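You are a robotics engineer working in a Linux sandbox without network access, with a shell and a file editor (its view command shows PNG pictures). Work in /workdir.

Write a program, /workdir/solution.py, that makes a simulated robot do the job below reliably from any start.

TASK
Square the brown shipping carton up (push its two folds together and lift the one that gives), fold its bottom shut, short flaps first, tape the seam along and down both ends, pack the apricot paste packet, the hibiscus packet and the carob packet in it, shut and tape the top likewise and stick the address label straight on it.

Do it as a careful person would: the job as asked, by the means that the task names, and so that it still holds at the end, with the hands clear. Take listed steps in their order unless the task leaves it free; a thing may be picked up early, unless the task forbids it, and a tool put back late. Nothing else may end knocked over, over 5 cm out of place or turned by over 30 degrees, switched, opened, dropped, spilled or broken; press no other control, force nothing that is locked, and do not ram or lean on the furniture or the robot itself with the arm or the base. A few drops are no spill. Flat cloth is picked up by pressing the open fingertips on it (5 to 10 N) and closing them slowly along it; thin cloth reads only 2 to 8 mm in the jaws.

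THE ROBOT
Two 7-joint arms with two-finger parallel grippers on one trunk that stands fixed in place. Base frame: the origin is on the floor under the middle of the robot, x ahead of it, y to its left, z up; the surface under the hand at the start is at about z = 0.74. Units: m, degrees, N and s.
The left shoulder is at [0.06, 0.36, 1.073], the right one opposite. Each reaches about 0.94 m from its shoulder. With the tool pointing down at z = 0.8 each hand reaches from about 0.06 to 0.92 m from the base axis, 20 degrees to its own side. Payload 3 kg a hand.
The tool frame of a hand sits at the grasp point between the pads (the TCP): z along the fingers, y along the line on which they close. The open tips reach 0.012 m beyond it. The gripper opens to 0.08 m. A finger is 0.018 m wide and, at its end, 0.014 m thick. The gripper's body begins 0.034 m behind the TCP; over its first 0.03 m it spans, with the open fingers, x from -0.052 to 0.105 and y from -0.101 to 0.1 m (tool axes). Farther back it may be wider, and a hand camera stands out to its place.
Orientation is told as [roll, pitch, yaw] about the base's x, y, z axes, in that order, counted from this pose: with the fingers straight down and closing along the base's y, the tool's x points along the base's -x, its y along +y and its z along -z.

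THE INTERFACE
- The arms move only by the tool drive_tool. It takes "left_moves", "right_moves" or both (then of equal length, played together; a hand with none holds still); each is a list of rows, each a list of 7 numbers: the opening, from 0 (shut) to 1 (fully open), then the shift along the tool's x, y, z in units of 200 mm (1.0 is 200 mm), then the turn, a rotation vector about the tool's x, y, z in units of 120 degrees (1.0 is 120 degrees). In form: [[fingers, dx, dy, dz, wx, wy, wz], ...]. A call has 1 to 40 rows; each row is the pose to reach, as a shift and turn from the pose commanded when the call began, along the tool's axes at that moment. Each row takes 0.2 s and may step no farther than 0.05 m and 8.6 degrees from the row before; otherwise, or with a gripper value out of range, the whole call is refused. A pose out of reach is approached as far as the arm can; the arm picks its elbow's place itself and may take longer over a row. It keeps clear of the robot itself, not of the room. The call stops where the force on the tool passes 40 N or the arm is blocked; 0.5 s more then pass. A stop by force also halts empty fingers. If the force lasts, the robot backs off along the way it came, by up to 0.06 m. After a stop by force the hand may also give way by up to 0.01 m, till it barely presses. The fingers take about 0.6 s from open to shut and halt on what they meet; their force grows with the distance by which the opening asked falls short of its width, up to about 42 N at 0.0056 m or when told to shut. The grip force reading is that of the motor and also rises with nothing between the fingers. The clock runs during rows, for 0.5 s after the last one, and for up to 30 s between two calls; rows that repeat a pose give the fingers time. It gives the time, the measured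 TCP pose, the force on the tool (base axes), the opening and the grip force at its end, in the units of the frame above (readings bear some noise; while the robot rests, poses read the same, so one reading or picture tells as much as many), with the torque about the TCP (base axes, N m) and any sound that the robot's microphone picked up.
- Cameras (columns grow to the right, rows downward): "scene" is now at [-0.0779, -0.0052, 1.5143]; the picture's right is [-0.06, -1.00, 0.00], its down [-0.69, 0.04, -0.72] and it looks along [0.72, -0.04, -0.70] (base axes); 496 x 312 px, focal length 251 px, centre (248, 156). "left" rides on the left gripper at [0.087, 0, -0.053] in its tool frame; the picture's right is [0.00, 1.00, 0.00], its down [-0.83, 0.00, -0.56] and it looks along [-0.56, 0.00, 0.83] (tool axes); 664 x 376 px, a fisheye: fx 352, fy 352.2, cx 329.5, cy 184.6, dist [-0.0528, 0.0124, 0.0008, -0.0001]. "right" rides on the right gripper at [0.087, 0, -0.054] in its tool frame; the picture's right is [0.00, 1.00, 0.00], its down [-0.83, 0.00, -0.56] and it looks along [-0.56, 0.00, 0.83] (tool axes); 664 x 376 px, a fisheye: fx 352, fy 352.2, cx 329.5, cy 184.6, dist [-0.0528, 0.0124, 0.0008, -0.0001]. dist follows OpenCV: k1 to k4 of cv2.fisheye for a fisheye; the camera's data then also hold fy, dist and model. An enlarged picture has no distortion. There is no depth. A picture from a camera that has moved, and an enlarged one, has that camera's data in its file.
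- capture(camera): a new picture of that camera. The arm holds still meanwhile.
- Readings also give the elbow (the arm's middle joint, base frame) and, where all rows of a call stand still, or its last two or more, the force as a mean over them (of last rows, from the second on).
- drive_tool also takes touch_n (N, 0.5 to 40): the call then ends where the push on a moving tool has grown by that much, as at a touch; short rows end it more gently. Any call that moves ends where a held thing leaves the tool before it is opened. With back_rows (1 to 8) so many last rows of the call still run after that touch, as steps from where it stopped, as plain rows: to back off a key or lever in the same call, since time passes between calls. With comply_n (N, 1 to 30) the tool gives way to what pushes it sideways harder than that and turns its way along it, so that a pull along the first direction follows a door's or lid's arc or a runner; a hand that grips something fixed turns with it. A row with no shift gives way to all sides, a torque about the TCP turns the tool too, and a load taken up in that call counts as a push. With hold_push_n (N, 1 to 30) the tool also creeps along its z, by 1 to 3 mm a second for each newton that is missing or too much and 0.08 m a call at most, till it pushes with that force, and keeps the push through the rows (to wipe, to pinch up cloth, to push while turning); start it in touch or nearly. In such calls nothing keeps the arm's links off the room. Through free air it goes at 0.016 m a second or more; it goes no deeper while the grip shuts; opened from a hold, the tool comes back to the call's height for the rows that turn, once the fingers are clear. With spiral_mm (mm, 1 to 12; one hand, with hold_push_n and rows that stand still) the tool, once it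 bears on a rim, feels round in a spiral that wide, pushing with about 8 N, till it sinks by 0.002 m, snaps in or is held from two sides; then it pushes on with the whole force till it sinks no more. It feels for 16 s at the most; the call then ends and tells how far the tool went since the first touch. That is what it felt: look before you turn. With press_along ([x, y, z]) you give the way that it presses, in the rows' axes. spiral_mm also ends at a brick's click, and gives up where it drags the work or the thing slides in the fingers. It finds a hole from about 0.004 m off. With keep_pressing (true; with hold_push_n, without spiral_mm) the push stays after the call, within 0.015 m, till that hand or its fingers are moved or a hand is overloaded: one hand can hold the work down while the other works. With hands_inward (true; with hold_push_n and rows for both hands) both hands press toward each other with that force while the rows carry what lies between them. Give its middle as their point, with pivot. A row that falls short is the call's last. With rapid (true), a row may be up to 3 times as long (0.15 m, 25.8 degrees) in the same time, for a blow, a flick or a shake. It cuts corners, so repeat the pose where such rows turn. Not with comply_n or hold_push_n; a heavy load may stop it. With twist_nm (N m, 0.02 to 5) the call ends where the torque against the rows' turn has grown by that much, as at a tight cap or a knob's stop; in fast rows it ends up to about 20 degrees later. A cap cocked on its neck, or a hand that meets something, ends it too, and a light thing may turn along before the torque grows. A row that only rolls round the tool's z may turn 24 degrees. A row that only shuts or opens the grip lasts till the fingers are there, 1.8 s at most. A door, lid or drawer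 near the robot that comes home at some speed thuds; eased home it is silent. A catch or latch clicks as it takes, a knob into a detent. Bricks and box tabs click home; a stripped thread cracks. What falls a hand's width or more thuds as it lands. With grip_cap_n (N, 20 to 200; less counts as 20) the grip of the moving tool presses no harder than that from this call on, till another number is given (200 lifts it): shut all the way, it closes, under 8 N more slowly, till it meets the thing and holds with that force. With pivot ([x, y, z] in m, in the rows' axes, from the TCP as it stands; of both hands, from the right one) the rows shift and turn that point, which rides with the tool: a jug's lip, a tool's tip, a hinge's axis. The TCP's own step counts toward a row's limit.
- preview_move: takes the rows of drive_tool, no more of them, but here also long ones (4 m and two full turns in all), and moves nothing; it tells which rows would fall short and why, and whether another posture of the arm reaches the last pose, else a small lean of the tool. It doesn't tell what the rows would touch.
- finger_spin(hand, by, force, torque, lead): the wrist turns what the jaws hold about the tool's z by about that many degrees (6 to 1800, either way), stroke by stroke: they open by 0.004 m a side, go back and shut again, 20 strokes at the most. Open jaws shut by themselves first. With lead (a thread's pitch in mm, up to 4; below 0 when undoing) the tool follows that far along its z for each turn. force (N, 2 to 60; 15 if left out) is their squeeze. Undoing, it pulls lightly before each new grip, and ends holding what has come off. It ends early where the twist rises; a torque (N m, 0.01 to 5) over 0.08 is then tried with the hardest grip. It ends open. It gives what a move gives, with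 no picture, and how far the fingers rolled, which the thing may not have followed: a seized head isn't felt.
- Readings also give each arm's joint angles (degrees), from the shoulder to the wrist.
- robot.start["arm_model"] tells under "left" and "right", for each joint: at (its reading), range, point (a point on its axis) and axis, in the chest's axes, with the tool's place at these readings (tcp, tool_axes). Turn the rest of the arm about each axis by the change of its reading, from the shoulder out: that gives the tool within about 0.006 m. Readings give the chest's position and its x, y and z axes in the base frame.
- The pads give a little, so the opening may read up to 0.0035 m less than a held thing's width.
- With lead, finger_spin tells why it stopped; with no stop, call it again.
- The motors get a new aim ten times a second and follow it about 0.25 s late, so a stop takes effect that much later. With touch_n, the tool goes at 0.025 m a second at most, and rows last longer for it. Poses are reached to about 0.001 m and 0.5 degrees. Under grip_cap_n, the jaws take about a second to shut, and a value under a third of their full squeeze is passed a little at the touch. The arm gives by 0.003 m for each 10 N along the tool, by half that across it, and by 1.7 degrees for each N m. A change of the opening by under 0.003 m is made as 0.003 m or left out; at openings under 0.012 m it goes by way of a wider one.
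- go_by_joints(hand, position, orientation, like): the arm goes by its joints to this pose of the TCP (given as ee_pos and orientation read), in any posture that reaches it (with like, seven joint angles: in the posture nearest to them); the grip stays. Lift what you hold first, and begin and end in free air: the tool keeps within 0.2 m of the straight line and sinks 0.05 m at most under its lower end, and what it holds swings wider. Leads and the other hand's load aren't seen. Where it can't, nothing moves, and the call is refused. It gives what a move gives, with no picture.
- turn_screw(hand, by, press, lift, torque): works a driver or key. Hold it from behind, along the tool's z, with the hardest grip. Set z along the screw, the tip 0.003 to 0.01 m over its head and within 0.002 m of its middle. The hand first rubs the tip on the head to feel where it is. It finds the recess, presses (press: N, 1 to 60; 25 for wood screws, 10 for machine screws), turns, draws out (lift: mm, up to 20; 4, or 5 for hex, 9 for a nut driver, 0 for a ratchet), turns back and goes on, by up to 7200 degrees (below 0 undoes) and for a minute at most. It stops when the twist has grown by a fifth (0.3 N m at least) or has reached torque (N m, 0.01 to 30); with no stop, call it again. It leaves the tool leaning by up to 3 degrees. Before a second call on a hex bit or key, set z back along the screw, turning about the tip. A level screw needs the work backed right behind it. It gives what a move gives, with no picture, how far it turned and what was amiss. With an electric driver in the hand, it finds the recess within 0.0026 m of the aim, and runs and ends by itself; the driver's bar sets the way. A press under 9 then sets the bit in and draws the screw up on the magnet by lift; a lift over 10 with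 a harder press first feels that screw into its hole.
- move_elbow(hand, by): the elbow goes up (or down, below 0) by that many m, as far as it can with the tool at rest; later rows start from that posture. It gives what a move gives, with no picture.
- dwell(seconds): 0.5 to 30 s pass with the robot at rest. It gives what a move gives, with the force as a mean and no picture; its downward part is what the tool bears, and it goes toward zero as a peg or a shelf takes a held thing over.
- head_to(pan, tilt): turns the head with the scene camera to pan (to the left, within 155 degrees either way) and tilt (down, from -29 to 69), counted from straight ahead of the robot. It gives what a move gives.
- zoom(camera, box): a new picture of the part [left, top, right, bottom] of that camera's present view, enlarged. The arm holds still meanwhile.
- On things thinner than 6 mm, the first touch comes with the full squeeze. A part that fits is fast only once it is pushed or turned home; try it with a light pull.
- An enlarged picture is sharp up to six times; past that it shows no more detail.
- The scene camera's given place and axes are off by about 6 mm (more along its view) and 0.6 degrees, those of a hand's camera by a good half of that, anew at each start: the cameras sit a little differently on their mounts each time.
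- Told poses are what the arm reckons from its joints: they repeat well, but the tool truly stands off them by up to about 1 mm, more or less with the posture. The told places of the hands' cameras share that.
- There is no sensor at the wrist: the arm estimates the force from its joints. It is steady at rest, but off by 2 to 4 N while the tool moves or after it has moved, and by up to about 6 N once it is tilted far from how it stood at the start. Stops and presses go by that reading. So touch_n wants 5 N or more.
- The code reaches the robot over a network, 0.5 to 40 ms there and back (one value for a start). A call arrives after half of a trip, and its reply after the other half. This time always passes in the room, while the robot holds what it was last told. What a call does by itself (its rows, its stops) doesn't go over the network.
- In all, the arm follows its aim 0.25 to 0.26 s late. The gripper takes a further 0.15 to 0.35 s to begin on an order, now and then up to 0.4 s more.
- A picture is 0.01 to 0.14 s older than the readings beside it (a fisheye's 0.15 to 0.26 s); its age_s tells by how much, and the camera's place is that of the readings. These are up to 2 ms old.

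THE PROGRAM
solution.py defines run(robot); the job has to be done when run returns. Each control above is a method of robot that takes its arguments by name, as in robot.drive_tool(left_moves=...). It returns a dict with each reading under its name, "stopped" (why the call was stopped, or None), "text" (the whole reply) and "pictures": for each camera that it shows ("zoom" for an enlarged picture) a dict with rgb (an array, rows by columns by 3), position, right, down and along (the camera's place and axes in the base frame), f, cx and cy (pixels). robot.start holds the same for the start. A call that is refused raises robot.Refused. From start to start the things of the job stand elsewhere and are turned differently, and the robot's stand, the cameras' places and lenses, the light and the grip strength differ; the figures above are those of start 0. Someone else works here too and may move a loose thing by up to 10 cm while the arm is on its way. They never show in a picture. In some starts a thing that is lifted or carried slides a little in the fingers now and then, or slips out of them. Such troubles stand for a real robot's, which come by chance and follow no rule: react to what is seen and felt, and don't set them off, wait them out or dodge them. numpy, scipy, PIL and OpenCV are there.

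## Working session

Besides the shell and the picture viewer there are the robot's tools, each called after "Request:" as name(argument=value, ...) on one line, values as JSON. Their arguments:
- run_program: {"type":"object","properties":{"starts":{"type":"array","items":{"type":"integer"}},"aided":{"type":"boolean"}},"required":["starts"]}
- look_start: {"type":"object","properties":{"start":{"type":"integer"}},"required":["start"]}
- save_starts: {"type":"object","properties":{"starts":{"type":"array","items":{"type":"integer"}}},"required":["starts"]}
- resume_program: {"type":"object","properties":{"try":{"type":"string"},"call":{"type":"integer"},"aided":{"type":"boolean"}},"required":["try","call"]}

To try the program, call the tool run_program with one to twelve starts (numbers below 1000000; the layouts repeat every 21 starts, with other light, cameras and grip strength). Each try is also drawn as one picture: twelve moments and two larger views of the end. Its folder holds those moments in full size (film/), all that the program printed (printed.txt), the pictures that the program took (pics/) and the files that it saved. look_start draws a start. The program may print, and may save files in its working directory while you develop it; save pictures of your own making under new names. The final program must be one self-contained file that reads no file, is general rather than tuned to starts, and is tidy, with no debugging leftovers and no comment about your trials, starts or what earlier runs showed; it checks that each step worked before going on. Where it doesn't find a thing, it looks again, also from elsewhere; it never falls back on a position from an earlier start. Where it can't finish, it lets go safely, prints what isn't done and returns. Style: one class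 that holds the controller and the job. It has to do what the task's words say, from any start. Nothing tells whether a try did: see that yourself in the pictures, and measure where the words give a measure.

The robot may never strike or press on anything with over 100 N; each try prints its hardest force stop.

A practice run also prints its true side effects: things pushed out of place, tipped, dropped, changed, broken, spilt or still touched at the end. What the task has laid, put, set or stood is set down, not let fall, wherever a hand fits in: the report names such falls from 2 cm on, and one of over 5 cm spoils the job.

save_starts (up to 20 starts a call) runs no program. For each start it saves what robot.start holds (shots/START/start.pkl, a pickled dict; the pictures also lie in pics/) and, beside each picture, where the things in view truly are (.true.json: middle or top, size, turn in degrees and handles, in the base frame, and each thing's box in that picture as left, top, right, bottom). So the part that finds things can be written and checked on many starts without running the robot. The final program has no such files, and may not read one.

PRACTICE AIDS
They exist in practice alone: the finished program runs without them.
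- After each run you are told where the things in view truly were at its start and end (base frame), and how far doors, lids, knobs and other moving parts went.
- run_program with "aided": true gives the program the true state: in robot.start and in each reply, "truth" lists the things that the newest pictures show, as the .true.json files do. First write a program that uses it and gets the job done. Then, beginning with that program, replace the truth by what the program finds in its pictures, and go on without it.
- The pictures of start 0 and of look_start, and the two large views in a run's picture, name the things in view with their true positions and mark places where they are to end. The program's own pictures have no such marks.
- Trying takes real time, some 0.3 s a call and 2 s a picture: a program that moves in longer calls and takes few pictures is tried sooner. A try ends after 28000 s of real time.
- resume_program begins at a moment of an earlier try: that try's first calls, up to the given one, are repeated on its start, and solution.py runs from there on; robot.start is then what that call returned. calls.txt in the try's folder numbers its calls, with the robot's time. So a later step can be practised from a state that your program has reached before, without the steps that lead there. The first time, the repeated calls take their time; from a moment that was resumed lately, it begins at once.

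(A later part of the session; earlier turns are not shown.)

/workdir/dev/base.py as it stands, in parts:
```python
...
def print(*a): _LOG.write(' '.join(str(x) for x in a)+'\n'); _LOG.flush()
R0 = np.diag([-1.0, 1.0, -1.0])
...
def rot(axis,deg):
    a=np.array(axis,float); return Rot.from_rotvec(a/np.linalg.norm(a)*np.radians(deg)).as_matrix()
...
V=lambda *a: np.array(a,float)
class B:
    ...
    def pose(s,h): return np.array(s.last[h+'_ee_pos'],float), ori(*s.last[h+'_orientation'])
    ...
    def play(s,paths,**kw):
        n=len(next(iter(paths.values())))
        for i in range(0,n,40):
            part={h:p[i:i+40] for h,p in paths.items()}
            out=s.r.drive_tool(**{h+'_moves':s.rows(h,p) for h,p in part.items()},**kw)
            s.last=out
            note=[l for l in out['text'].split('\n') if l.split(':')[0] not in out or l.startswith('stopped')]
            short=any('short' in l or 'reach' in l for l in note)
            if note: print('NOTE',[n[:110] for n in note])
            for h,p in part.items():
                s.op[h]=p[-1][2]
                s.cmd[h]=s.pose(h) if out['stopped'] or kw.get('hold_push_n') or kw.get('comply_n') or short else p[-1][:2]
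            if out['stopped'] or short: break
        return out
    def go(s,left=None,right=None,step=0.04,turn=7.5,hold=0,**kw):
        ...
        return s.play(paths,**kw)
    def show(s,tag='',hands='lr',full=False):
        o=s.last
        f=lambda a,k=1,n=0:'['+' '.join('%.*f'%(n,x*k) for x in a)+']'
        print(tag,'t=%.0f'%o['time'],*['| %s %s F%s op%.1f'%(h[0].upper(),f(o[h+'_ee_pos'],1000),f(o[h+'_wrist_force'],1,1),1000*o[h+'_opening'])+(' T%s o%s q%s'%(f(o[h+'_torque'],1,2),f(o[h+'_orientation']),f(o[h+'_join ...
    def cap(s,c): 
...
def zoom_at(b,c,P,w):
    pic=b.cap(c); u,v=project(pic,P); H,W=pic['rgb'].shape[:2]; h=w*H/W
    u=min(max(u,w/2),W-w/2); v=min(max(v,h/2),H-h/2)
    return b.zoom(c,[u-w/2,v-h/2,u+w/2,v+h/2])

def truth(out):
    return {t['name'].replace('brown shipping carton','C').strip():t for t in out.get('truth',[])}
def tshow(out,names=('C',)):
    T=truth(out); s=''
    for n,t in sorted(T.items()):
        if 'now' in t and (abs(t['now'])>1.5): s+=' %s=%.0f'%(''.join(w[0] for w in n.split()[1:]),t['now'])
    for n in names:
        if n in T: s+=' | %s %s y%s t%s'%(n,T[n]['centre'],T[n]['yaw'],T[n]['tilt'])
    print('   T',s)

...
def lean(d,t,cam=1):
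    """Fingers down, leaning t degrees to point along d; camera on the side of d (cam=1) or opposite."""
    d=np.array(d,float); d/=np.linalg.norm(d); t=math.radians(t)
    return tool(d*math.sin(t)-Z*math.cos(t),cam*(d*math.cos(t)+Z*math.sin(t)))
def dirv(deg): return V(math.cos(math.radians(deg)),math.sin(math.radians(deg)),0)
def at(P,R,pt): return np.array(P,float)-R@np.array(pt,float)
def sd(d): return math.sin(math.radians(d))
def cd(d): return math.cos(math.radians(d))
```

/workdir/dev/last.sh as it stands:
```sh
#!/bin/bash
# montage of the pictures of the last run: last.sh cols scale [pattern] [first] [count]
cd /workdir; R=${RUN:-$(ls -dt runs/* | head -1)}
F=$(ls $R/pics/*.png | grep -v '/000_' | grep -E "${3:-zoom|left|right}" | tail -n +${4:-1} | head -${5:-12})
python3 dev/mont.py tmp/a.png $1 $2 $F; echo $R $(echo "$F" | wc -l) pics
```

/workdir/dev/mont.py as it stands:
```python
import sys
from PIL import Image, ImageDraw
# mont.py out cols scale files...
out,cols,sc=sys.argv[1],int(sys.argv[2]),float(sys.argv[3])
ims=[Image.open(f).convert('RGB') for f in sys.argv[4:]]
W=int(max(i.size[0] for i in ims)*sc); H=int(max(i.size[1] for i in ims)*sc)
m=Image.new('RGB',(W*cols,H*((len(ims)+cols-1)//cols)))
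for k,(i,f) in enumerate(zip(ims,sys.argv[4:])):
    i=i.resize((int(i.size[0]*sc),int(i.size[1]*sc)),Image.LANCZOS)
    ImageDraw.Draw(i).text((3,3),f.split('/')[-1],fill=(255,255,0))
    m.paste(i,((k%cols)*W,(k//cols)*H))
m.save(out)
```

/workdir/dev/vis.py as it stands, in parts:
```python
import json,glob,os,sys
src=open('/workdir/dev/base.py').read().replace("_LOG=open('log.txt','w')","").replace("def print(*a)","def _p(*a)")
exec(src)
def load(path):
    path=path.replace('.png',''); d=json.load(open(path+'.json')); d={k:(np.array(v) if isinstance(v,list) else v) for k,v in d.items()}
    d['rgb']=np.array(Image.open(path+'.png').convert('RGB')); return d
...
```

```bash
cd /workdir; python3 - <<'E'
import json
for t in json.load(open('shots/0/pics/000_scene.true.json'))['things']: print(t)
E
ls runs/002*/pics runs/004*/pics tmp; cat runs/010*/calls.txt | head
```

```text
{'name': 'brown shipping carton', 'centre': [0.688, 0.038, 0.742], 'size': [0.21, 0.101, 0.004], 'yaw': -85.0, 'tilt': 0, 'foot_top_z': [0.74, 0.743]}
{'name': 'apricot paste packet', 'centre': [0.73, 0.441, 0.759], 'size': [0.112, 0.052, 0.03], 'yaw': -1.0, 'tilt': 0, 'foot_top_z': [0.744, 0.774], 'box': [123, 144, 144, 167]}
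{'name': 'brown shipping carton inside', 'top': [0.643, 0.034, 0.813], 'size': [0.198, 0.128], 'yaw': -85.0}
{'name': 'hibiscus packet', 'centre': [0.729, 0.356, 0.764], 'size': [0.1, 0.052, 0.04], 'yaw': -1.0, 'tilt': 0, 'foot_top_z': [0.744, 0.784], 'box': [143, 143, 163, 166]}
{'name': 'carob packet', 'centre': [0.727, 0.271, 0.762], 'size': [0.09, 0.05, 0.036], 'yaw': -1.0, 'tilt': 0, 'foot_top_z': [0.744, 0.78], 'box': [165, 144, 181, 164]}
{'name': 'address label', 'centre': [0.637, -0.451, 0.815], 'size': [0.076, 0.114, 0.0], 'yaw': -73.0, 'tilt': 0, 'foot_top_z': [0.814, 0.816], 'box': [332, 142, 365, 165]}
{'name': 'brown shipping carton back wall', 'centre': [0.7, -0.102, 0.751], 'moves': 'turns', 'axis': [-1.0, -0.09, 0.0], 'pivot': [0.709, -0.206, 0.749], 'now': 178.0, 'shut_open': [90.0, 0.0], 'box': [234, 146, 287, 168]}
{'name': 'brown shipping carton back bottom flap', 'centre': [0.614, -0.109, 0.751], 'handles': [[0.59, -0.145, 0.751]], 'moves': 'turns', 'axis': [0.09, -1.0, 0.0], 'pivot': [0.65, -0.106, 0.751], 'now': 0.0, 'shut_open': [90.0, 0.0], 'box': [238, 162, 290, 181]}
{'name': 'brown shipping carton back top flap', 'centre': [0.786, -0.094, 0.751], 'handles': [[0.813, -0.092, 0.751]], 'moves': 'turns', 'axis': [-0.09, 1.0, 0.0], 'pivot': [0.75, -0.097, 0.751], 'now': 0.0, 'shut_open': [90.0, 0.0], 'box': [234, 136, 280, 151]}
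{'name': 'packet tray', 'centre': [0.729, 0.356, 0.746], 'size': [0.27, 0.15, 0.012], 'yaw': -91.0, 'tilt': 0, 'foot_top_z': [0.74, 0.752], 'box': [118, 144, 188, 171]}
{'name': 'brown shipping carton front bottom flap', 'centre': [0.602, 0.03, 0.742], 'handles': [[0.572, 0.062, 0.742]], 'moves': 'turns', 'axis': [-0.09, 1.0, 0.0], 'pivot': [0.637, 0.033, 0.742], 'now': 0.0, 'shut_open': [90.0, 0.0], 'box': [204, 169, 256, 186]}
{'name': 'brown shipping carton left wall', 'centre': [0.685, 0.073, 0.748], 'moves': 'turns', 'axis': [-1.0, -0.09, 0.0], 'pivot': [0.691, 0.003, 0.749], 'now': 2.0, 'shut_open': [90.0, 0.0], 'box': [203, 152, 237, 172]}
{'name': 'brown shipping carton front top flap', 'centre': [0.774, 0.045, 0.742], 'handles': [[0.801, 0.048, 0.742]], 'moves': 'turns', 'axis': [0.09, -1.0, 0.0], 'pivot': [0.738, 0.042, 0.742], 'now': 0.0, 'shut_open': [90.0, 0.0]}
{'name': 'brown shipping carton left bottom flap', 'centre': [0.603, 0.066, 0.748], 'handles': [[0.577, 0.041, 0.749]], 'moves': 'turns', 'axis': [0.09, -1.0, 0.03], 'pivot': [0.638, 0.069, 0.748], 'now': 0.0, 'shut_open': [90.0, 0.0], 'box': [204, 167, 238, 185]}
{'name': 'label feeder', 'centre': [0.662, -0.443, 0.777], 'size': [0.12, 0.118, 0.075], 'yaw': -73.0, 'tilt': 0, 'foot_top_z': [0.74, 0.815], 'box': [321, 138, 364, 173]}
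{'name': 'brown shipping carton left top flap', 'centre': [0.767, 0.08, 0.748], 'handles': [[0.794, 0.082, 0.748]], 'moves': 'turns', 'axis': [-0.09, 1.0, -0.03], 'pivot': [0.731, 0.077, 0.748], 'now': 0.0, 'shut_open': [90.0, 0.0], 'box': [203, 141, 234, 155]}
runs/002_start0/pics:
000_left.json
000_left.png
000_right.json
000_right.png
000_scene.json
000_scene.png
002_scene.json
002_scene.png
003_zoom.json
003_zoom.png
004_scene.json
004_scene.png
005_zoom.json
005_zoom.png
006_scene.json
006_scene.png
007_zoom.json
007_zoom.png
009_right.json
009_right.png
010_zoom.json
010_zoom.png
013_right.json
013_right.png
014_left.json
014_left.png
016_right.json
016_right.png
017_left.json
017_left.png
021_right.json
021_right.png
022_left.json
022_left.png

runs/004_start0/pics:
000_left.json
000_left.png
000_right.json
000_right.png
000_scene.json
000_scene.png
002_scene.json
002_scene.png
003_zoom.json
003_zoom.png
007_scene.json
007_scene.png
008_zoom.json
008_zoom.png
009_scene.json
009_scene.png
010_zoom.json
010_zoom.png
012_scene.json
012_scene.png
013_zoom.json
013_zoom.png
014_scene.json
014_scene.png
015_zoom.json
015_zoom.png
020_left.json
020_left.png
021_zoom.json
021_zoom.png
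025_left.json
025_left.png
026_zoom.json
026_zoom.png
028_left.json
028_left.png
029_zoom.json
029_zoom.png

tmp:
a.png
b.png
c.png
l0.png
r0.png
s0.png
scenes0.png
scenes1.png
1 2.7 s drive_tool
2 2.8 s capture
3 5.9 s drive_tool
4 7.4 s drive_tool
5 10.0 s drive_tool
6 10.0 s capture
7 11.6 s drive_tool
8 13.1 s dwell
9 13.1 s capture
10 13.2 s zoom
```

```bash
cd /workdir; python3 dev/mont.py tmp/a.png 2 1.0 runs/002*/pics/*zoom.png; cat shots/0/pics/000_left.true.json | head -c 1500; python3 - <<'E'
import pickle
d=pickle.load(open('shots/0/start.pkl','rb'))
print(d.keys()); print(d['text'][:2500])
E
```

```text
{"time_s": 0.0, "things": [{"name": "brown shipping carton", "centre": [0.688, 0.038, 0.742], "size": [0.21, 0.101, 0.004], "yaw": -85.0, "tilt": 0, "foot_top_z": [0.74, 0.743], "box": [48, 117, 158, 195]}, {"name": "apricot paste packet", "centre": [0.73, 0.441, 0.759], "size": [0.112, 0.052, 0.03], "yaw": -1.0, "tilt": 0, "foot_top_z": [0.744, 0.774], "box": [368, 155, 430, 251]}, {"name": "brown shipping carton inside", "top": [0.643, 0.034, 0.813], "size": [0.198, 0.128], "yaw": -85.0}, {"name": "hibiscus packet", "centre": [0.729, 0.356, 0.764], "size": [0.1, 0.052, 0.04], "yaw": -1.0, "tilt": 0, "foot_top_z": [0.744, 0.784], "box": [294, 158, 347, 251]}, {"name": "carob packet", "centre": [0.727, 0.271, 0.762], "size": [0.09, 0.05, 0.036], "yaw": -1.0, "tilt": 0, "foot_top_z": [0.744, 0.78], "box": [214, 160, 271, 245]}, {"name": "address label", "centre": [0.637, -0.451, 0.815], "size": [0.076, 0.114, 0.0], "yaw": -73.0, "tilt": 0, "foot_top_z": [0.814, 0.816]}, {"name": "brown shipping carton back wall", "centre": [0.7, -0.102, 0.751], "moves": "turns", "axis": [-1.0, -0.09, 0.0], "pivot": [0.709, -0.206, 0.749], "now": 178.0, "shut_open": [90.0, 0.0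], "box": [-16, 136, 80, 212]}, {"name": "brown shipping carton back bottom flap", "centre": [0.614, -0.109, 0.751], "handles": [[0.59, -0.145, 0.751]], "moves": "turns", "axis": [0.09, -1.0, 0.0], "pivot": [0.65, -0.106, 0.751], "now": 0.0, "shut_open": [90.0, 0.0], "box": [-33, 86, 55, 159]}, {"name": "brown shipping cardict_keys(['stopped', 'text', 'time', 'left_ee_pos', 'left_orientation', 'left_wrist_force', 'left_torque', 'left_opening', 'left_grip_force', 'left_joint angles', 'left_elbow', 'right_ee_pos', 'right_orientation', 'right_wrist_force', 'right_torque', 'right_opening', 'right_grip_force', 'right_joint angles', 'right_elbow', 'chest position', 'chest axes', 'head pan, tilt', 'pictures', 'arm_model'])
time: 0.0
left_ee_pos: [0.5783, 0.3648, 1.0151]
left_orientation: [0.0, 0.1, 0.0]
left_wrist_force: [0.0, 0.0, 0.0]
left_torque: [0.0, 0.0, 0.0]
left_opening: 0.08
left_grip_force: 0.1
left_joint angles: [-0.3, -1.2, -0.2, 128.8, 0.0, 52.5, -0.5]
left_elbow: [0.1359, 0.3611, 1.3909]
right_ee_pos: [0.6739, -0.1675, 1.0219]
right_orientation: [0.0, 0.0, 0.0]
right_wrist_force: [0.0, 0.0, 0.0]
right_torque: [0.0, 0.0, 0.0]
right_opening: 0.08
right_grip_force: 0.0
right_joint angles: [13.0, 18.9, 4.9, 100.5, -1.8, 60.6, 18.6]
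right_elbow: [0.2341, -0.3129, 1.345]
chest position: [0.0001, 0.0, 1.073]
chest axes: [[1.0, 0.0, 0.0], [0.0, 1.0, 0.0], [0.0, 0.0, 1.0]]
head pan, tilt: [-3.5, 44.1]
```

View /workdir/tmp/a.png

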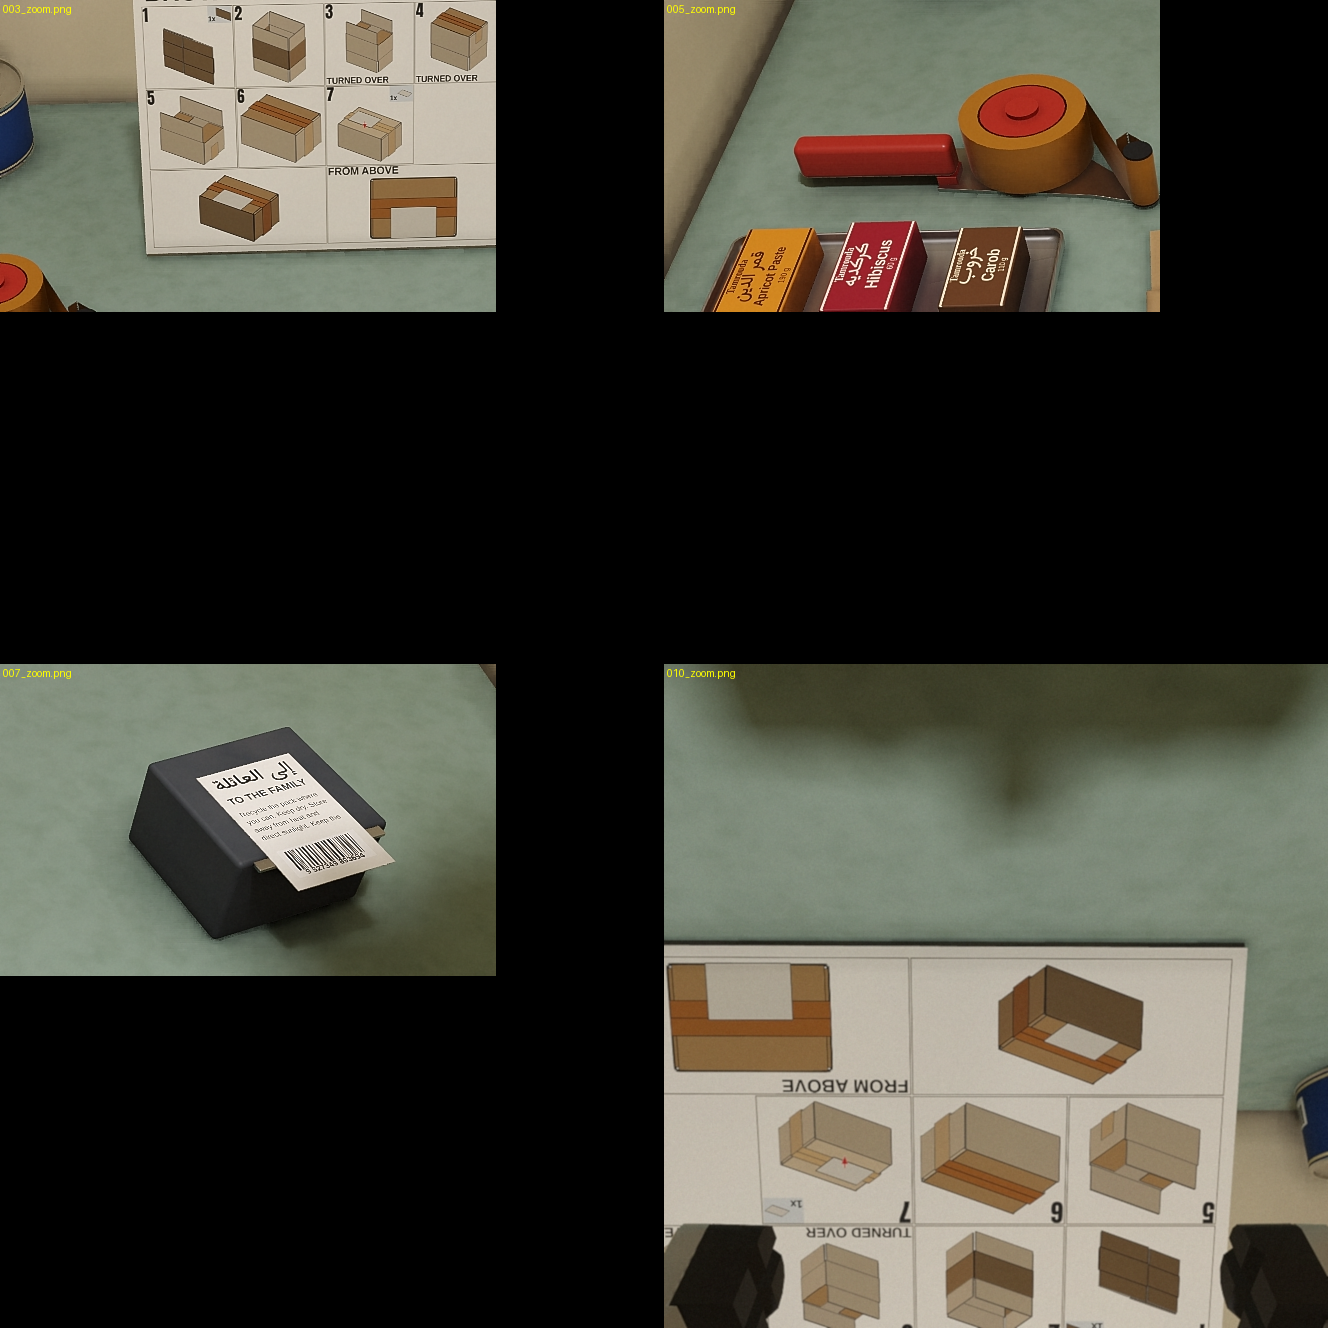

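```bash
cd /workdir; python3 - <<'E'
s=open('dev/base.py').read()
old=s[s.index("            note=[l for l"):s.index("            for h,p in part.items():\n                s.op")]
new='''            short='out of reach' in out['text']
            note=[l for l in out['text'].split('\\n') if not l.startswith(('left_','right_','time','chest','head','truth'))]
            if note: print('NOTE',[n[:140] for n in note])
'''
s=s.replace(old,new)
s=s.replace("    def show(s,",'''    def joints(s,h,p,R,like=None):
        e=Rot.from_matrix(R@R0.T).as_euler('xyz',degrees=True)
        kw={} if like is None else dict(like=[float(x) for x in like])
        s.last=s.r.go_by_joints(hand=h,position=[float(x) for x in p],orientation=[float(x) for x in e],**kw); s.cmd[h]=s.pose(h)
        if s.last['stopped']: print('JSTOP',s.last['stopped'])
    def show(s,''')
s+='''
def sheet(name,pics,cols=3,sc=0.66):
    ims=[Image.fromarray(p['rgb']) for p in pics]; W=int(496*sc); H=int(312*sc)
    m=Image.new('RGB',(W*cols,H*((len(ims)+cols-1)//cols)))
    for k,i in enumerate(ims): m.paste(i.resize((W,H)),((k%cols)*W,(k//cols)*H))
    m.save(name)
'''
open('dev/base.py','w').write(s)
E
cat > dev/e5.py <<'E'
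def frame(out):
    T=truth(out); c=V(*T['C']['centre']); c[2]=0.74; u=dirv(T['C']['yaw']); return c,u,np.cross(Z,u)
def ang(out):
    T=truth(out); return '%s/%s %s'%(T.get('C left wall',{}).get('now'),T['C']['tilt'],T['C']['centre'])
def run(robot):
    b=B(robot); c,u,v=frame(robot.start); robot.capture(camera='scene')
    zA,zC=0.001,0.008
    A=c-0.105*u; C=c+0.245*u
    RL=lean(u,0,-1); RR=lean(-u,8); e=(0.009,0,0.012); eL=(-0.009,0,0.012)
    RL=lean(u,0,1)@rot(Z,180)
    b.go(left=(V(0.6,0.3,0.95),lean(dirv(175),0),0.7))
    b.go(left=(at(A-0.012*u+0.07*Z,RL,eL),RL,0.7),right=(at(C+0.012*u+0.05*Z,RR,e),RR,0.7)); b.show('ready',full=True)
    b.go(left=(at(A-0.008*u+zA*Z,RL,eL),),right=(at(C+0.008*u+zC*Z,RR,e),),step=0.01)
    d=0.017
    b.go(left=(at(A+d*u+zA*Z,RL,eL),),right=(at(C-d*u+zC*Z,RR,e),),step=0.003); b.show(ang(b.last))
    def right(th,d,dn=0): return (at(c+0.105*u+0.14*(cd(th)*u+sd(th)*Z)+(0.004+0.004*cd(th)-dn)*Z-d*u,RR,e),RR)
    def left(th,d):
        tl=min(20,max(0,th-15)*0.6); R=lean(u,tl,-1); P=at(A+d*u+(zA+0.018*sd(tl))*Z,R,eL)
        k=P+R@V(-0.052,0,-0.04)-A; over=k@u-(k@Z)*cd(th)/sd(th)+0.0035-d
        return (P-max(0,over)*u,R)
    for th,d in ((4,.017),(7,.016),(11,.012),(15,.008),(20,.005),(30,.003),(45,.002),(60,.002),(70,.002),(80,0.002),(88,0.002)):
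        b.go(left=left(th,d),right=right(th,d,0.002*(th>50)),step=0.006); b.show('th%d %s'%(th,ang(b.last)))
    zoom_at(b,'scene',c+0.0*u+0.07*Z,160)
    b.go(left=(b.cmd['left'][0]-0.05*u+0.05*Z,)); b.go(left=(b.cmd['left'][0]-0.1*u+0.15*Z,)); b.show(ang(b.last))
    for th in (95,105,115,110,100,90):
        b.go(right=right(th,0.002,0.002),step=0.006); b.show('th%d %s'%(th,ang(b.last)),'r')
        if th==115: zoom_at(b,'scene',c+0.07*Z,160)
    b.go(right=(b.cmd['right'][0]+0.03*u+0.03*Z,)); robot.dwell(seconds=1); tshow(robot.capture(camera='scene'))
    tshow(robot.dwell(seconds=10))
    zoom_at(b,'scene',c+0.07*Z,160)
E
cat dev/base.py dev/e5.py > solution.py
```

```text
(no output)
```

Request:
run_program(starts=[0], aided=true)

```text
start 0: the program ran to its end; ended at 46 s after 34 calls; force stops 0; side effects: none; picture: runs/011_start0/film.png
truly, at the start (base frame, m): brown shipping carton middle [0.688, 0.038, 0.742], turned -85.0 degrees; apricot paste packet middle [0.73, 0.441, 0.759], turned -1.0 degrees; brown shipping carton inside top [0.643, 0.034, 0.813], turned -85.0 degrees; hibiscus packet middle [0.729, 0.356, 0.764], turned -1.0 degrees; carob packet middle [0.727, 0.271, 0.762], turned -1.0 degrees; address label middle [0.637, -0.451, 0.815], turned -73.0 degrees; brown shipping carton back wall middle [0.7, -0.102, 0.751], turned to 178.0 degrees (shut 90.0, open 0.0); brown shipping carton back bottom flap middle [0.614, -0.109, 0.751], turned to 0.0 degrees (shut 90.0, open 0.0); brown shipping carton back top flap middle [0.786, -0.094, 0.751], turned to 0.0 degrees (shut 90.0, open 0.0); packet tray middle [0.729, 0.356, 0.746], turned -91.0 degrees; brown shipping carton front bottom flap middle [0.602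, 0.03, 0.742], turned to 0.0 degrees (shut 90.0, open 0.0); brown shipping carton left wall middle [0.685, 0.073, 0.748], turned to 2.0 degrees (shut 90.0, open 0.0); brown shipping carton front top flap middle [0.774, 0.045, 0.742], turned to 0.0 degrees (shut 90.0, open 0.0); brown shipping carton left bottom flap middle [0.603, 0.066, 0.748], turned to 0.0 degrees (shut 90.0, open 0.0); label feeder middle [0.662, -0.443, 0.777], turned -73.0 degrees; brown shipping carton left top flap middle [0.767, 0.08, 0.748], turned to 0.0 degrees (shut 90.0, open 0.0)
truly, at the end (base frame, m): brown shipping carton middle [0.683, 0.096, 0.742], turned -85.0 degrees; apricot paste packet middle [0.73, 0.441, 0.759], turned -1.0 degrees; brown shipping carton inside top [0.639, 0.092, 0.813], turned -85.0 degrees; hibiscus packet middle [0.729, 0.356, 0.764], turned -1.0 degrees; carob packet middle [0.727, 0.271, 0.762], turned -1.0 degrees; address label middle [0.637, -0.451, 0.815], turned -73.0 degrees; brown shipping carton left wall middle [0.679, 0.143, 0.783], turned to 32.1 degrees (shut 90.0, open 0.0); brown shipping carton back wall middle [0.694, -0.022, 0.82], turned to 147.9 degrees (shut 90.0, open 0.0); brown shipping carton left top flap middle [0.761, 0.15, 0.783], turned to 0.0 degrees (shut 90.0, open 0.0); brown shipping carton left bottom flap middle [0.597, 0.135, 0.783], turned to 0.0 degrees (shut 90.0, open 0.0); packet tray middle [0.729, 0.356, 0.746], turned -91.0 degrees; brown shipping carton back bottom flap middle [0.608, -0.03, 0.82], turned to 0.0 degrees (shut 90.0, open 0.0); brown shipping carton back top flap middle [0.78, -0.014, 0.82], turned to 0.0 degrees (shut 90.0, open 0.0); brown shipping carton right bottom flap middle [0.616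, -0.076, 0.779], turned to -0.0 degrees (shut 90.0, open 0.0); brown shipping carton front top flap middle [0.769, 0.104, 0.742], turned to 0.1 degrees (shut 90.0, open 0.0); brown shipping carton front bottom flap middle [0.597, 0.088, 0.742], turned to 0.1 degrees (shut 90.0, open 0.0)
truly, parts that move: brown shipping carton back wall turns from 90 (shut) to 0 (open) degrees: 178 at the start, 94 to 178 on the way, 147.9 at the end; brown shipping carton back bottom flap turns from 90 (shut) to 0 (open) degrees: 0 at the start, 0 to 0 on the way, 0 at the end; brown shipping carton back top flap turns from 90 (shut) to 0 (open) degrees: 0 at the start, 0 to 0 on the way, 0 at the end; brown shipping carton front bottom flap turns from 90 (shut) to 0 (open) degrees: 0 at the start, 0 to 0.1 on the way, 0.1 at the end; brown shipping carton left wall turns from 90 (shut) to 0 (open) degrees: 2 at the start, 2 to 86 on the way, 32.1 at the end; brown shipping carton front top flap turns from 90 (shut) to 0 (open) degrees: 0 at the start, 0 to 0.1 on the way, 0.1 at the end; brown shipping carton left bottom flap turns from 90 (shut) to 0 (open) degrees: 0 at the start, 0 to 0 on the way, 0 at the end; brown shipping carton left top flap turns from 90 (shut) to 0 (open) degrees: 0 at the start, 0 to 0 on the way, 0 at the end
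```

```bash
cd /workdir; cat $(ls -dt runs/* | head -1)/log.txt; dev/last.sh 3 0.8
```

```text
NOTE ["left joints allow a turn about the tool's z of: [210.0, -120.0]"]
NOTE ["left joints allow a turn about the tool's z of: [170.0, -220.0]", "right joints allow a turn about the tool's z of: [50.0, -330.0]"]
ready t=4 | L [677 164 822] F[-0.9 1.0 0.7] op56.0 T[-0.15 0.04 -0.12] o[-0 -0 -85] q[3 38 15 104 -14 40 -59] | R [712 -229 801] F[-1.6 -0.2 0.2] op56.0 T[0.15 -0.13 -0.17] o[0 8 -85] q[15 42 -5 100 18 39 82]
NOTE ["left joints allow a turn about the tool's z of: [170.0, -210.0]", "right joints allow a turn about the tool's z of: [50.0, -330.0]"]
NOTE ["left joints allow a turn about the tool's z of: [170.0, -210.0]", "right joints allow a turn about the tool's z of: [50.0, -340.0]"]
2.0/0 [0.69, 0.037, 0.742] t=8 | L [681 150 753] F[-5.0 29.7 5.2] op56.0 | R [712 -217 759] F[2.9 -30.2 -0.3] op56.0
NOTE ["left joints allow a turn about the tool's z of: [170.0, -210.0]", "right joints allow a turn about the tool's z of: [50.0, -340.0]"]
th4 6.4/0 [0.69, 0.037, 0.742] t=9 | L [681 150 753] F[-4.4 30.0 5.5] op56.0 | R [712 -216 769] F[2.6 -30.2 0.6] op56.0
NOTE ["left joints allow a turn about the tool's z of: [170.0, -210.0]", "right joints allow a turn about the tool's z of: [50.0, -340.0]"]
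th7 9.5/0 [0.69, 0.037, 0.742] t=10 | L [681 150 753] F[-2.2 27.9 4.5] op56.0 | R [712 -215 777] F[3.3 -27.4 1.9] op56.0
NOTE ["left joints allow a turn about the tool's z of: [170.0, -210.0]", "right joints allow a turn about the tool's z of: [50.0, -330.0]"]
th11 13.6/0 [0.69, 0.037, 0.742] t=11 | L [681 150 753] F[-0.9 20.4 3.1] op56.0 | R [711 -214 787] F[3.1 -20.5 1.5] op56.0
NOTE ["left joints allow a turn about the tool's z of: [170.0, -210.0]", "right joints allow a turn about the tool's z of: [50.0, -330.0]"]
th15 17.4/0 [0.689, 0.037, 0.742] t=12 | L [680 150 753] F[-0.5 13.4 2.8] op56.0 | R [711 -211 796] F[1.5 -13.0 0.8] op56.0
NOTE ["left joints allow a turn about the tool's z of: [170.0, -220.0]", "right joints allow a turn about the tool's z of: [50.0, -330.0]"]
th20 21.9/0 [0.688, 0.037, 0.742] t=13 | L [679 151 753] F[-0.6 7.3 -0.1] op56.0 | R [710 -208 806] F[0.4 -8.2 -0.9] op56.0
NOTE ["left joints allow a turn about the tool's z of: [170.0, -220.0]", "right joints allow a turn about the tool's z of: [50.0, -330.0]"]
th30 30.9/0 [0.688, 0.037, 0.744] t=14 | L [679 152 753] F[-0.6 6.2 -1.8] op55.9 | R [709 -198 828] F[0.9 -6.2 -0.7] op56.0
NOTE ["left joints allow a turn about the tool's z of: [170.0, -230.0]", "right joints allow a turn about the tool's z of: [40.0, -340.0]"]
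th45 45.9/1 [0.688, 0.037, 0.746] t=16 | L [678 154 754] F[-0.5 4.0 -1.9] op56.0 | R [706 -175 857] F[0.2 -4.8 -1.3] op56.0
NOTE ["left joints allow a turn about the tool's z of: [170.0, -230.0]", "right joints allow a turn about the tool's z of: [40.0, -340.0]"]
th60 62.5/2 [0.688, 0.037, 0.745] t=18 | L [678 154 756] F[0.1 2.8 -0.6] op56.0 | R [704 -146 876] F[0.2 -3.6 -0.7] op56.0
NOTE ["left joints allow a turn about the tool's z of: [170.0, -230.0]", "right joints allow a turn about the tool's z of: [30.0, -340.0]"]
th70 72.3/2 [0.688, 0.037, 0.745] t=19 | L [678 155 755] F[-0.2 3.8 -1.0] op56.0 | R [702 -124 886] F[-0.3 -4.2 0.6] op56.0
NOTE ["left joints allow a turn about the tool's z of: [170.0, -230.0]", "right joints allow a turn about the tool's z of: [30.0, -340.0]"]
th80 78.2/0 [0.688, 0.042, 0.742] t=21 | L [677 167 756] F[0.7 4.2 2.5] op56.0 | R [700 -101 892] F[-0.9 -4.5 -0.6] op56.0
NOTE ["left joints allow a turn about the tool's z of: [170.0, -230.0]", "right joints allow a turn about the tool's z of: [30.0, -340.0]"]
th88 85.9/0 [0.688, 0.042, 0.742] t=22 | L [676 177 756] F[-1.6 4.3 3.5] op56.0 | R [699 -82 894] F[-0.1 -4.8 0.9] op56.0
NOTE ["left joints allow a turn about the tool's z of: [160.0, -230.0]"]
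NOTE ["left joints allow a turn about the tool's z of: [160.0, -230.0]", 'the left forearm leant on something, up to 56 N', 'stops so far: 1', 'stopped in row 3 (left hand): the arm was blocked; the commanded pose is now the measured one']
32.1/0 [0.683, 0.096, 0.742] t=24 | L [670 248 839] F[0.6 0.1 1.8] op56.0 | R [698 -80 893] F[-1.3 -0.3 -1.2] op56.0
NOTE ["right joints allow a turn about the tool's z of: [30.0, -340.0]", 'the left forearm leant on something, up to 6 N', 'stops so far: 1']
th95 32.1/0 [0.683, 0.096, 0.742] t=26 | R [697 -64 891] F[-1.3 -1.4 0.0] op56.0
NOTE ["right joints allow a turn about the tool's z of: [20.0, -340.0]", 'stops so far: 1']
th105 32.1/0 [0.683, 0.096, 0.742] t=27 | R [694 -39 887] F[-0.1 -1.9 0.5] op56.0
NOTE ["right joints allow a turn about the tool's z of: [20.0, -340.0]", 'stops so far: 1']
th115 32.1/0 [0.683, 0.096, 0.742] t=29 | R [692 -16 878] F[0.2 -0.4 -1.1] op56.0
NOTE ["right joints allow a turn about the tool's z of: [20.0, -340.0]", 'stops so far: 1']
th110 32.1/0 [0.683, 0.096, 0.742] t=30 | R [694 -27 883] F[-0.3 0.1 -0.6] op56.0
NOTE ["right joints allow a turn about the tool's z of: [20.0, -340.0]", 'stops so far: 1']
th100 32.1/0 [0.683, 0.096, 0.742] t=32 | R [695 -51 890] F[0.2 -1.0 -0.2] op56.0
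NOTE ["right joints allow a turn about the tool's z of: [30.0, -340.0]", 'stops so far: 1']
th90 32.1/0 [0.683, 0.096, 0.742] t=33 | R [698 -75 893] F[-0.6 0.7 -1.0] op56.0
NOTE ["right joints allow a turn about the tool's z of: [30.0, -340.0]", 'stops so far: 1']
   T  bw=148 lw=32 | C [0.683, 0.096, 0.742] y-85.0 t0
   T  bw=148 lw=32 | C [0.683, 0.096, 0.742] y-85.0 t0
runs/011_start0 3 pics
```

```bash
cd /workdir; ls runs/011*/film; cat runs/011*/printed.txt | head; python3 dev/mont.py tmp/a.png 3 0.8 runs/011*/pics/*zoom.png
```

```text
00_0s.png
01_0s.png
02_6s.png
03_11s.png
04_18s.png
05_22s.png
06_29s.png
07_34s.png
08_36s.png
09_46s.png
10_46s.png
11_46s.png
```

View /workdir/runs/011_start0/film.png

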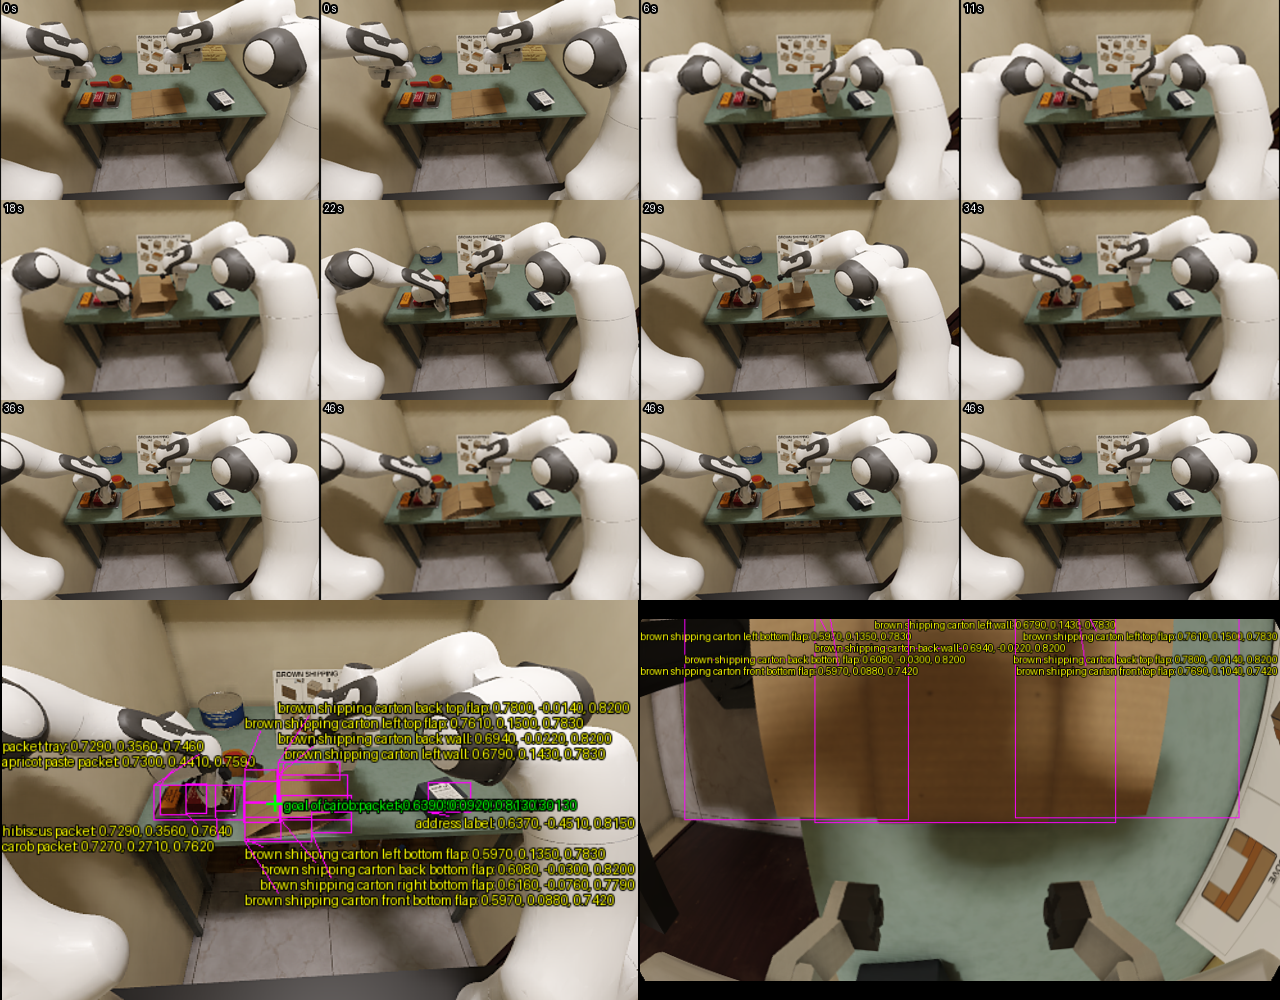

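```bash
cd /workdir; python3 - <<'E'
s=open('dev/base.py').read()
s=s.replace("l.startswith(('left_','right_','time','chest','head','truth'))]","l.startswith(('left_','right_','time','chest','head','truth','left joints','right joints','stops so far'))]")
s=s.replace("+(' T%s o%s q%s'%(f(o[h+'_torque'],1,2),f(o[h+'_orientation']),f(o[h+'_joint angles'])) if full else '')","+(' T%s o%s q%s e%s'%(f(o[h+'_torque'],1,2),f(o[h+'_orientation']),f(o[h+'_joint angles']),f(o[h+'_elbow'],100)) if full else '')")
open('dev/base.py','w').write(s)
s=open('dev/e5.py').read()
s=s[:s.index("    for th,d in ((4,")]+'''    for th,d in ((4,.017),(7,.016),(11,.012),(15,.008),(20,.005),(30,.003),(45,.002),(60,.002),(70,.002),(80,0.002),(90,0.002)):
        b.go(left=left(th,d),right=right(th,d,0.002*(th>50)),step=0.006)
        if th>20: b.show('th%d %s'%(th,ang(b.last)),'l',True)
    b.go(right=right(90,0.002,0.007),step=0.003); b.show(ang(b.last))
    b.go(left=(b.cmd['left'][0]-0.03*u+0.05*Z,)); b.show(ang(b.last),full=True)
    b.last=robot.move_elbow(hand='left',by=0.1); b.cmd['left']=b.pose('left'); b.show(ang(b.last),'l',full=True)
    b.go(left=(b.cmd['left'][0]-0.08*u+0.15*Z,)); b.show(ang(b.last),'l',True)
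    for th,dn in ((95,.007),(105,.006),(115,.005),(125,.004),(115,.002),(105,.002),(95,.002),(85,0)):
        b.go(right=right(th,0.002,dn),step=0.006); b.show('th%d %s'%(th,ang(b.last)),'r')
        if th==125: zoom_at(b,'scene',c+0.07*Z,160)
    b.go(right=(b.cmd['right'][0]+0.03*u+0.03*Z,)); robot.dwell(seconds=1); tshow(robot.capture(camera='scene'))
    tshow(robot.dwell(seconds=10))
    zoom_at(b,'scene',c+0.07*Z,160)
'''
open('dev/e5.py','w').write(s)
E
cat dev/base.py dev/e5.py > solution.py
```

```text
(no output)
```

Request:
run_program(starts=[0], aided=true)

```text
start 0: the program ran to its end; ended at 52 s after 36 calls; force stops 0; side effects: none; picture: runs/012_start0/film.png
truly, at the start (base frame, m): brown shipping carton middle [0.688, 0.038, 0.742], turned -85.0 degrees; apricot paste packet middle [0.73, 0.441, 0.759], turned -1.0 degrees; brown shipping carton inside top [0.643, 0.034, 0.813], turned -85.0 degrees; hibiscus packet middle [0.729, 0.356, 0.764], turned -1.0 degrees; carob packet middle [0.727, 0.271, 0.762], turned -1.0 degrees; address label middle [0.637, -0.451, 0.815], turned -73.0 degrees; brown shipping carton back wall middle [0.7, -0.102, 0.751], turned to 178.0 degrees (shut 90.0, open 0.0); brown shipping carton back bottom flap middle [0.614, -0.109, 0.751], turned to 0.0 degrees (shut 90.0, open 0.0); brown shipping carton back top flap middle [0.786, -0.094, 0.751], turned to 0.0 degrees (shut 90.0, open 0.0); packet tray middle [0.729, 0.356, 0.746], turned -91.0 degrees; brown shipping carton front bottom flap middle [0.602, 0.03, 0.742], turned to 0.0 degrees (shut 90.0, open 0.0); brown shipping carton left wall middle [0.685, 0.073, 0.748], turned to 2.0 degrees (shut 90.0, open 0.0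); brown shipping carton front top flap middle [0.774, 0.045, 0.742], turned to 0.0 degrees (shut 90.0, open 0.0); brown shipping carton left bottom flap middle [0.603, 0.066, 0.748], turned to 0.0 degrees (shut 90.0, open 0.0); label feeder middle [0.662, -0.443, 0.777], turned -73.0 degrees; brown shipping carton left top flap middle [0.767, 0.08, 0.748], turned to 0.0 degrees (shut 90.0, open 0.0)
truly, at the end (base frame, m): brown shipping carton middle [0.688, 0.03, 0.742], turned -85.0 degrees; apricot paste packet middle [0.73, 0.441, 0.759], turned -1.0 degrees; brown shipping carton inside top [0.644, 0.026, 0.813], turned -85.0 degrees; hibiscus packet middle [0.729, 0.356, 0.764], turned -1.0 degrees; carob packet middle [0.727, 0.271, 0.762], turned -1.0 degrees; address label middle [0.637, -0.451, 0.815], turned -73.0 degrees; brown shipping carton back wall middle [0.692, -0.012, 0.879], turned to 107.5 degrees (shut 90.0, open 0.0); brown shipping carton right wall middle [0.699, -0.097, 0.81], turned to 72.5 degrees (shut 90.0, open 0.0); brown shipping carton right top flap middle [0.782, -0.09, 0.81], turned to -0.0 degrees (shut 90.0, open 0.0); brown shipping carton right bottom flap middle [0.617, -0.104, 0.81], turned to -0.0 degrees (shut 90.0, open 0.0); brown shipping carton back top flap middle [0.778, -0.004, 0.879], turned to 0.0 degrees (shut 90.0, open 0.0); brown shipping carton back bottom flap middle [0.606, -0.019, 0.879], turned to 0.0 degrees (shut 90.0, open 0.0); brown shipping carton left wall middle [0.681, 0.116, 0.811], turned to 72.5 degrees (shut 90.0, open 0.0); packet tray middle [0.729, 0.356, 0.746], turned -91.0 degrees; brown shipping carton left top flap middle [0.763, 0.123, 0.811], turned to 0.0 degrees (shut 90.0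, open 0.0); brown shipping carton left bottom flap middle [0.599, 0.108, 0.811], turned to 0.0 degrees (shut 90.0, open 0.0)
truly, parts that move: brown shipping carton back wall turns from 90 (shut) to 0 (open) degrees: 178 at the start, 50.8 to 178 on the way, 107.5 at the end; brown shipping carton back bottom flap turns from 90 (shut) to 0 (open) degrees: 0 at the start, 0 to 0 on the way, 0 at the end; brown shipping carton back top flap turns from 90 (shut) to 0 (open) degrees: 0 at the start, 0 to 0 on the way, 0 at the end; brown shipping carton front bottom flap turns from 90 (shut) to 0 (open) degrees: 0 at the start, 0 to 0.1 on the way, 0.1 at the end; brown shipping carton left wall turns from 90 (shut) to 0 (open) degrees: 2 at the start, 2 to 129.2 on the way, 72.5 at the end; brown shipping carton front top flap turns from 90 (shut) to 0 (open) degrees: 0 at the start, 0 to 0.1 on the way, 0.1 at the end; brown shipping carton left bottom flap turns from 90 (shut) to 0 (open) degrees: 0 at the start, 0 to 0 on the way, 0 at the end; brown shipping carton left top flap turns from 90 (shut) to 0 (open) degrees: 0 at the start, 0 to 0 on the way, 0 at the end
```

```bash
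cd /workdir; cat $(ls -dt runs/* | head -1)/log.txt; dev/last.sh 3 0.8
```

```text
ready t=4 | L [677 164 822] F[-0.2 1.2 0.5] op56.0 T[-0.05 0.05 -0.08] o[0 -0 -85] q[4 38 15 104 -14 40 -58] e[32 32 127] | R [711 -229 801] F[-1.3 0.1 -0.3] op56.0 T[0.10 -0.11 -0.19] o[0 8 -85] q[15 42 -5 100 18 39 82] e[32 -30 125]
2.2/0 [0.69, 0.037, 0.742] t=8 | L [681 150 753] F[-5.0 30.1 5.5] op56.0 | R [712 -217 760] F[3.3 -30.5 -0.7] op56.0
th30 29.5/1 [0.689, 0.038, 0.745] t=15 | L [678 153 754] F[-1.0 5.7 -1.2] op56.0 T[-0.24 -0.12 -0.30] o[0 -9 -85] q[-2 47 19 104 -12 29 -63] e[35 34 123]
th45 46.0/1 [0.688, 0.038, 0.745] t=16 | L [677 154 754] F[-0.4 2.8 -1.4] op56.0 T[0.00 0.05 -0.11] o[0 -18 -85] q[-11 49 27 106 -7 24 -71] e[35 38 122]
th60 62.6/2 [0.688, 0.037, 0.745] t=18 | L [678 154 755] F[-0.4 2.9 -1.0] op56.0 T[-0.04 -0.11 -0.03] o[0 -20 -85] q[-13 50 29 106 -6 23 -73] e[35 38 122]
th70 72.2/1 [0.688, 0.037, 0.744] t=20 | L [678 155 755] F[0.0 2.6 -1.3] op56.0 T[-0.09 -0.15 -0.04] o[0 -20 -85] q[-13 50 29 106 -6 23 -73] e[35 38 122]
th80 78.7/0 [0.688, 0.041, 0.742] t=21 | L [677 167 757] F[0.6 2.9 3.4] op56.0 T[-0.22 0.06 -0.11] o[0 -20 -85] q[-15 50 30 107 -6 23 -74] e[35 39 122]
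th90 88.5/0 [0.688, 0.042, 0.742] t=23 | L [676 180 757] F[0.9 2.7 2.0] op56.0 T[-0.10 -0.13 0.00] o[0 -20 -85] q[-16 49 30 108 -6 23 -76] e[35 40 122]
88.9/0 [0.688, 0.042, 0.742] t=24 | L [676 181 756] F[1.5 3.5 1.6] op56.0 | R [699 -76 894] F[-1.8 -5.6 10.1] op56.0
89.5/0 [0.688, 0.042, 0.742] t=25 | L [672 209 805] F[-0.4 0.3 1.6] op56.0 T[0.03 -0.18 -0.28] o[0 -20 -85] q[-22 42 34 112 -4 27 -78] e[32 42 126] | R [698 -74 894] F[-1.0 -2.7 9.6] op56.0 T[0.07 -0.02 -0.16] o[0 8 -85] q[27 37 -5 93 15 49 98] e[29 -25 128]
89.2/0 [0.688, 0.042, 0.742] t=26 | L [673 208 805] F[1.1 1.4 1.0] op56.0 T[-0.11 0.12 -0.23] o[0 -20 -85] q[-6 37 18 112 18 29 -92] e[32 36 128]
89.2/0 [0.688, 0.042, 0.742] t=27 | L [666 288 956] F[1.3 -1.9 -0.3] op56.0 T[0.20 0.07 -0.26] o[0 -20 -85] q[-15 18 19 115 20 47 -96] e[23 38 135]
th95 94.5/0 [0.688, 0.042, 0.742] t=28 | R [698 -62 894] F[-3.2 -1.5 11.7] op56.1
th105 105.1/0 [0.688, 0.042, 0.742] t=30 | R [696 -37 890] F[-1.8 0.4 12.0] op56.0
th115 115.8/0 [0.688, 0.042, 0.742] t=32 | R [693 -12 882] F[0.4 1.4 10.6] op56.0
th125 129.2/0 [0.688, 0.033, 0.742] t=33 | R [691 6 865] F[-0.6 0.8 2.7] op56.0
th115 119.6/0 [0.688, 0.031, 0.742] t=35 | R [692 -16 878] F[-2.2 -0.4 1.4] op56.0
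th105 109.5/0 [0.689, 0.03, 0.742] t=36 | R [695 -39 888] F[0.3 1.1 1.3] op56.0
th95 99.3/0 [0.688, 0.03, 0.742] t=38 | R [697 -64 893] F[-0.6 0.2 1.6] op56.0
th85 89.4/0 [0.688, 0.03, 0.742] t=39 | R [699 -88 894] F[-0.5 0.9 -0.8] op56.0
   T  bw=108 lw=72 rw=72 | C [0.688, 0.03, 0.742] y-85.0 t0
   T  bw=108 lw=72 rw=72 | C [0.688, 0.03, 0.742] y-85.0 t0
runs/012_start0 2 pics
```

```bash
cd /workdir; cat > dev/e6.py <<'E'
def frame(out):
    T=truth(out); c=V(*T['C']['centre']); c[2]=0.74; u=dirv(T['C']['yaw']); return c,u,np.cross(Z,u)
def ang(out):
    T=truth(out); return '%s/%s %s'%(T.get('C back wall',{}).get('now'),T['C']['tilt'],T['C']['centre'])
def run(robot):
    b=B(robot); o=robot.capture(camera='scene'); c,u,v=frame(o)
    RR=lean(-u,8); e=(0.009,0,0.012)
    def right(th,dn=0): return (at(c+0.105*u+0.14*(cd(th)*u+sd(th)*Z)+(0.007-dn)*Z-0.025*u,RR,e),RR)
    b.go(left=(V(0.6,0.36,1.05),))
    th0=72
    for top in (145,155):
        b.go(right=(right(th0,-0.03))); b.go(right=right(th0,0.005),step=0.006); b.show(ang(b.last),'r')
        for th in list(range(th0+5,top,8))+[top]:
            b.go(right=right(th,0.005 if th<115 else 0.002),step=0.008)
        b.show('top '+ang(b.last),'r')
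        for th in range(top-10,85,-10): b.go(right=right(th,-0.003),step=0.008)
        b.go(right=(b.cmd['right'][0]+0.04*Z,)); robot.dwell(seconds=1); o=robot.capture(camera='scene'); tshow(o); c,u,v=frame(o); th0=int(180-truth(o)['C back wall']['now'])
E
cat dev/base.py dev/e6.py > solution.py; tail -3 runs/012*/calls.txt
```

```text
34 52.3 s dwell
35 52.3 s capture
36 52.4 s zoom
```

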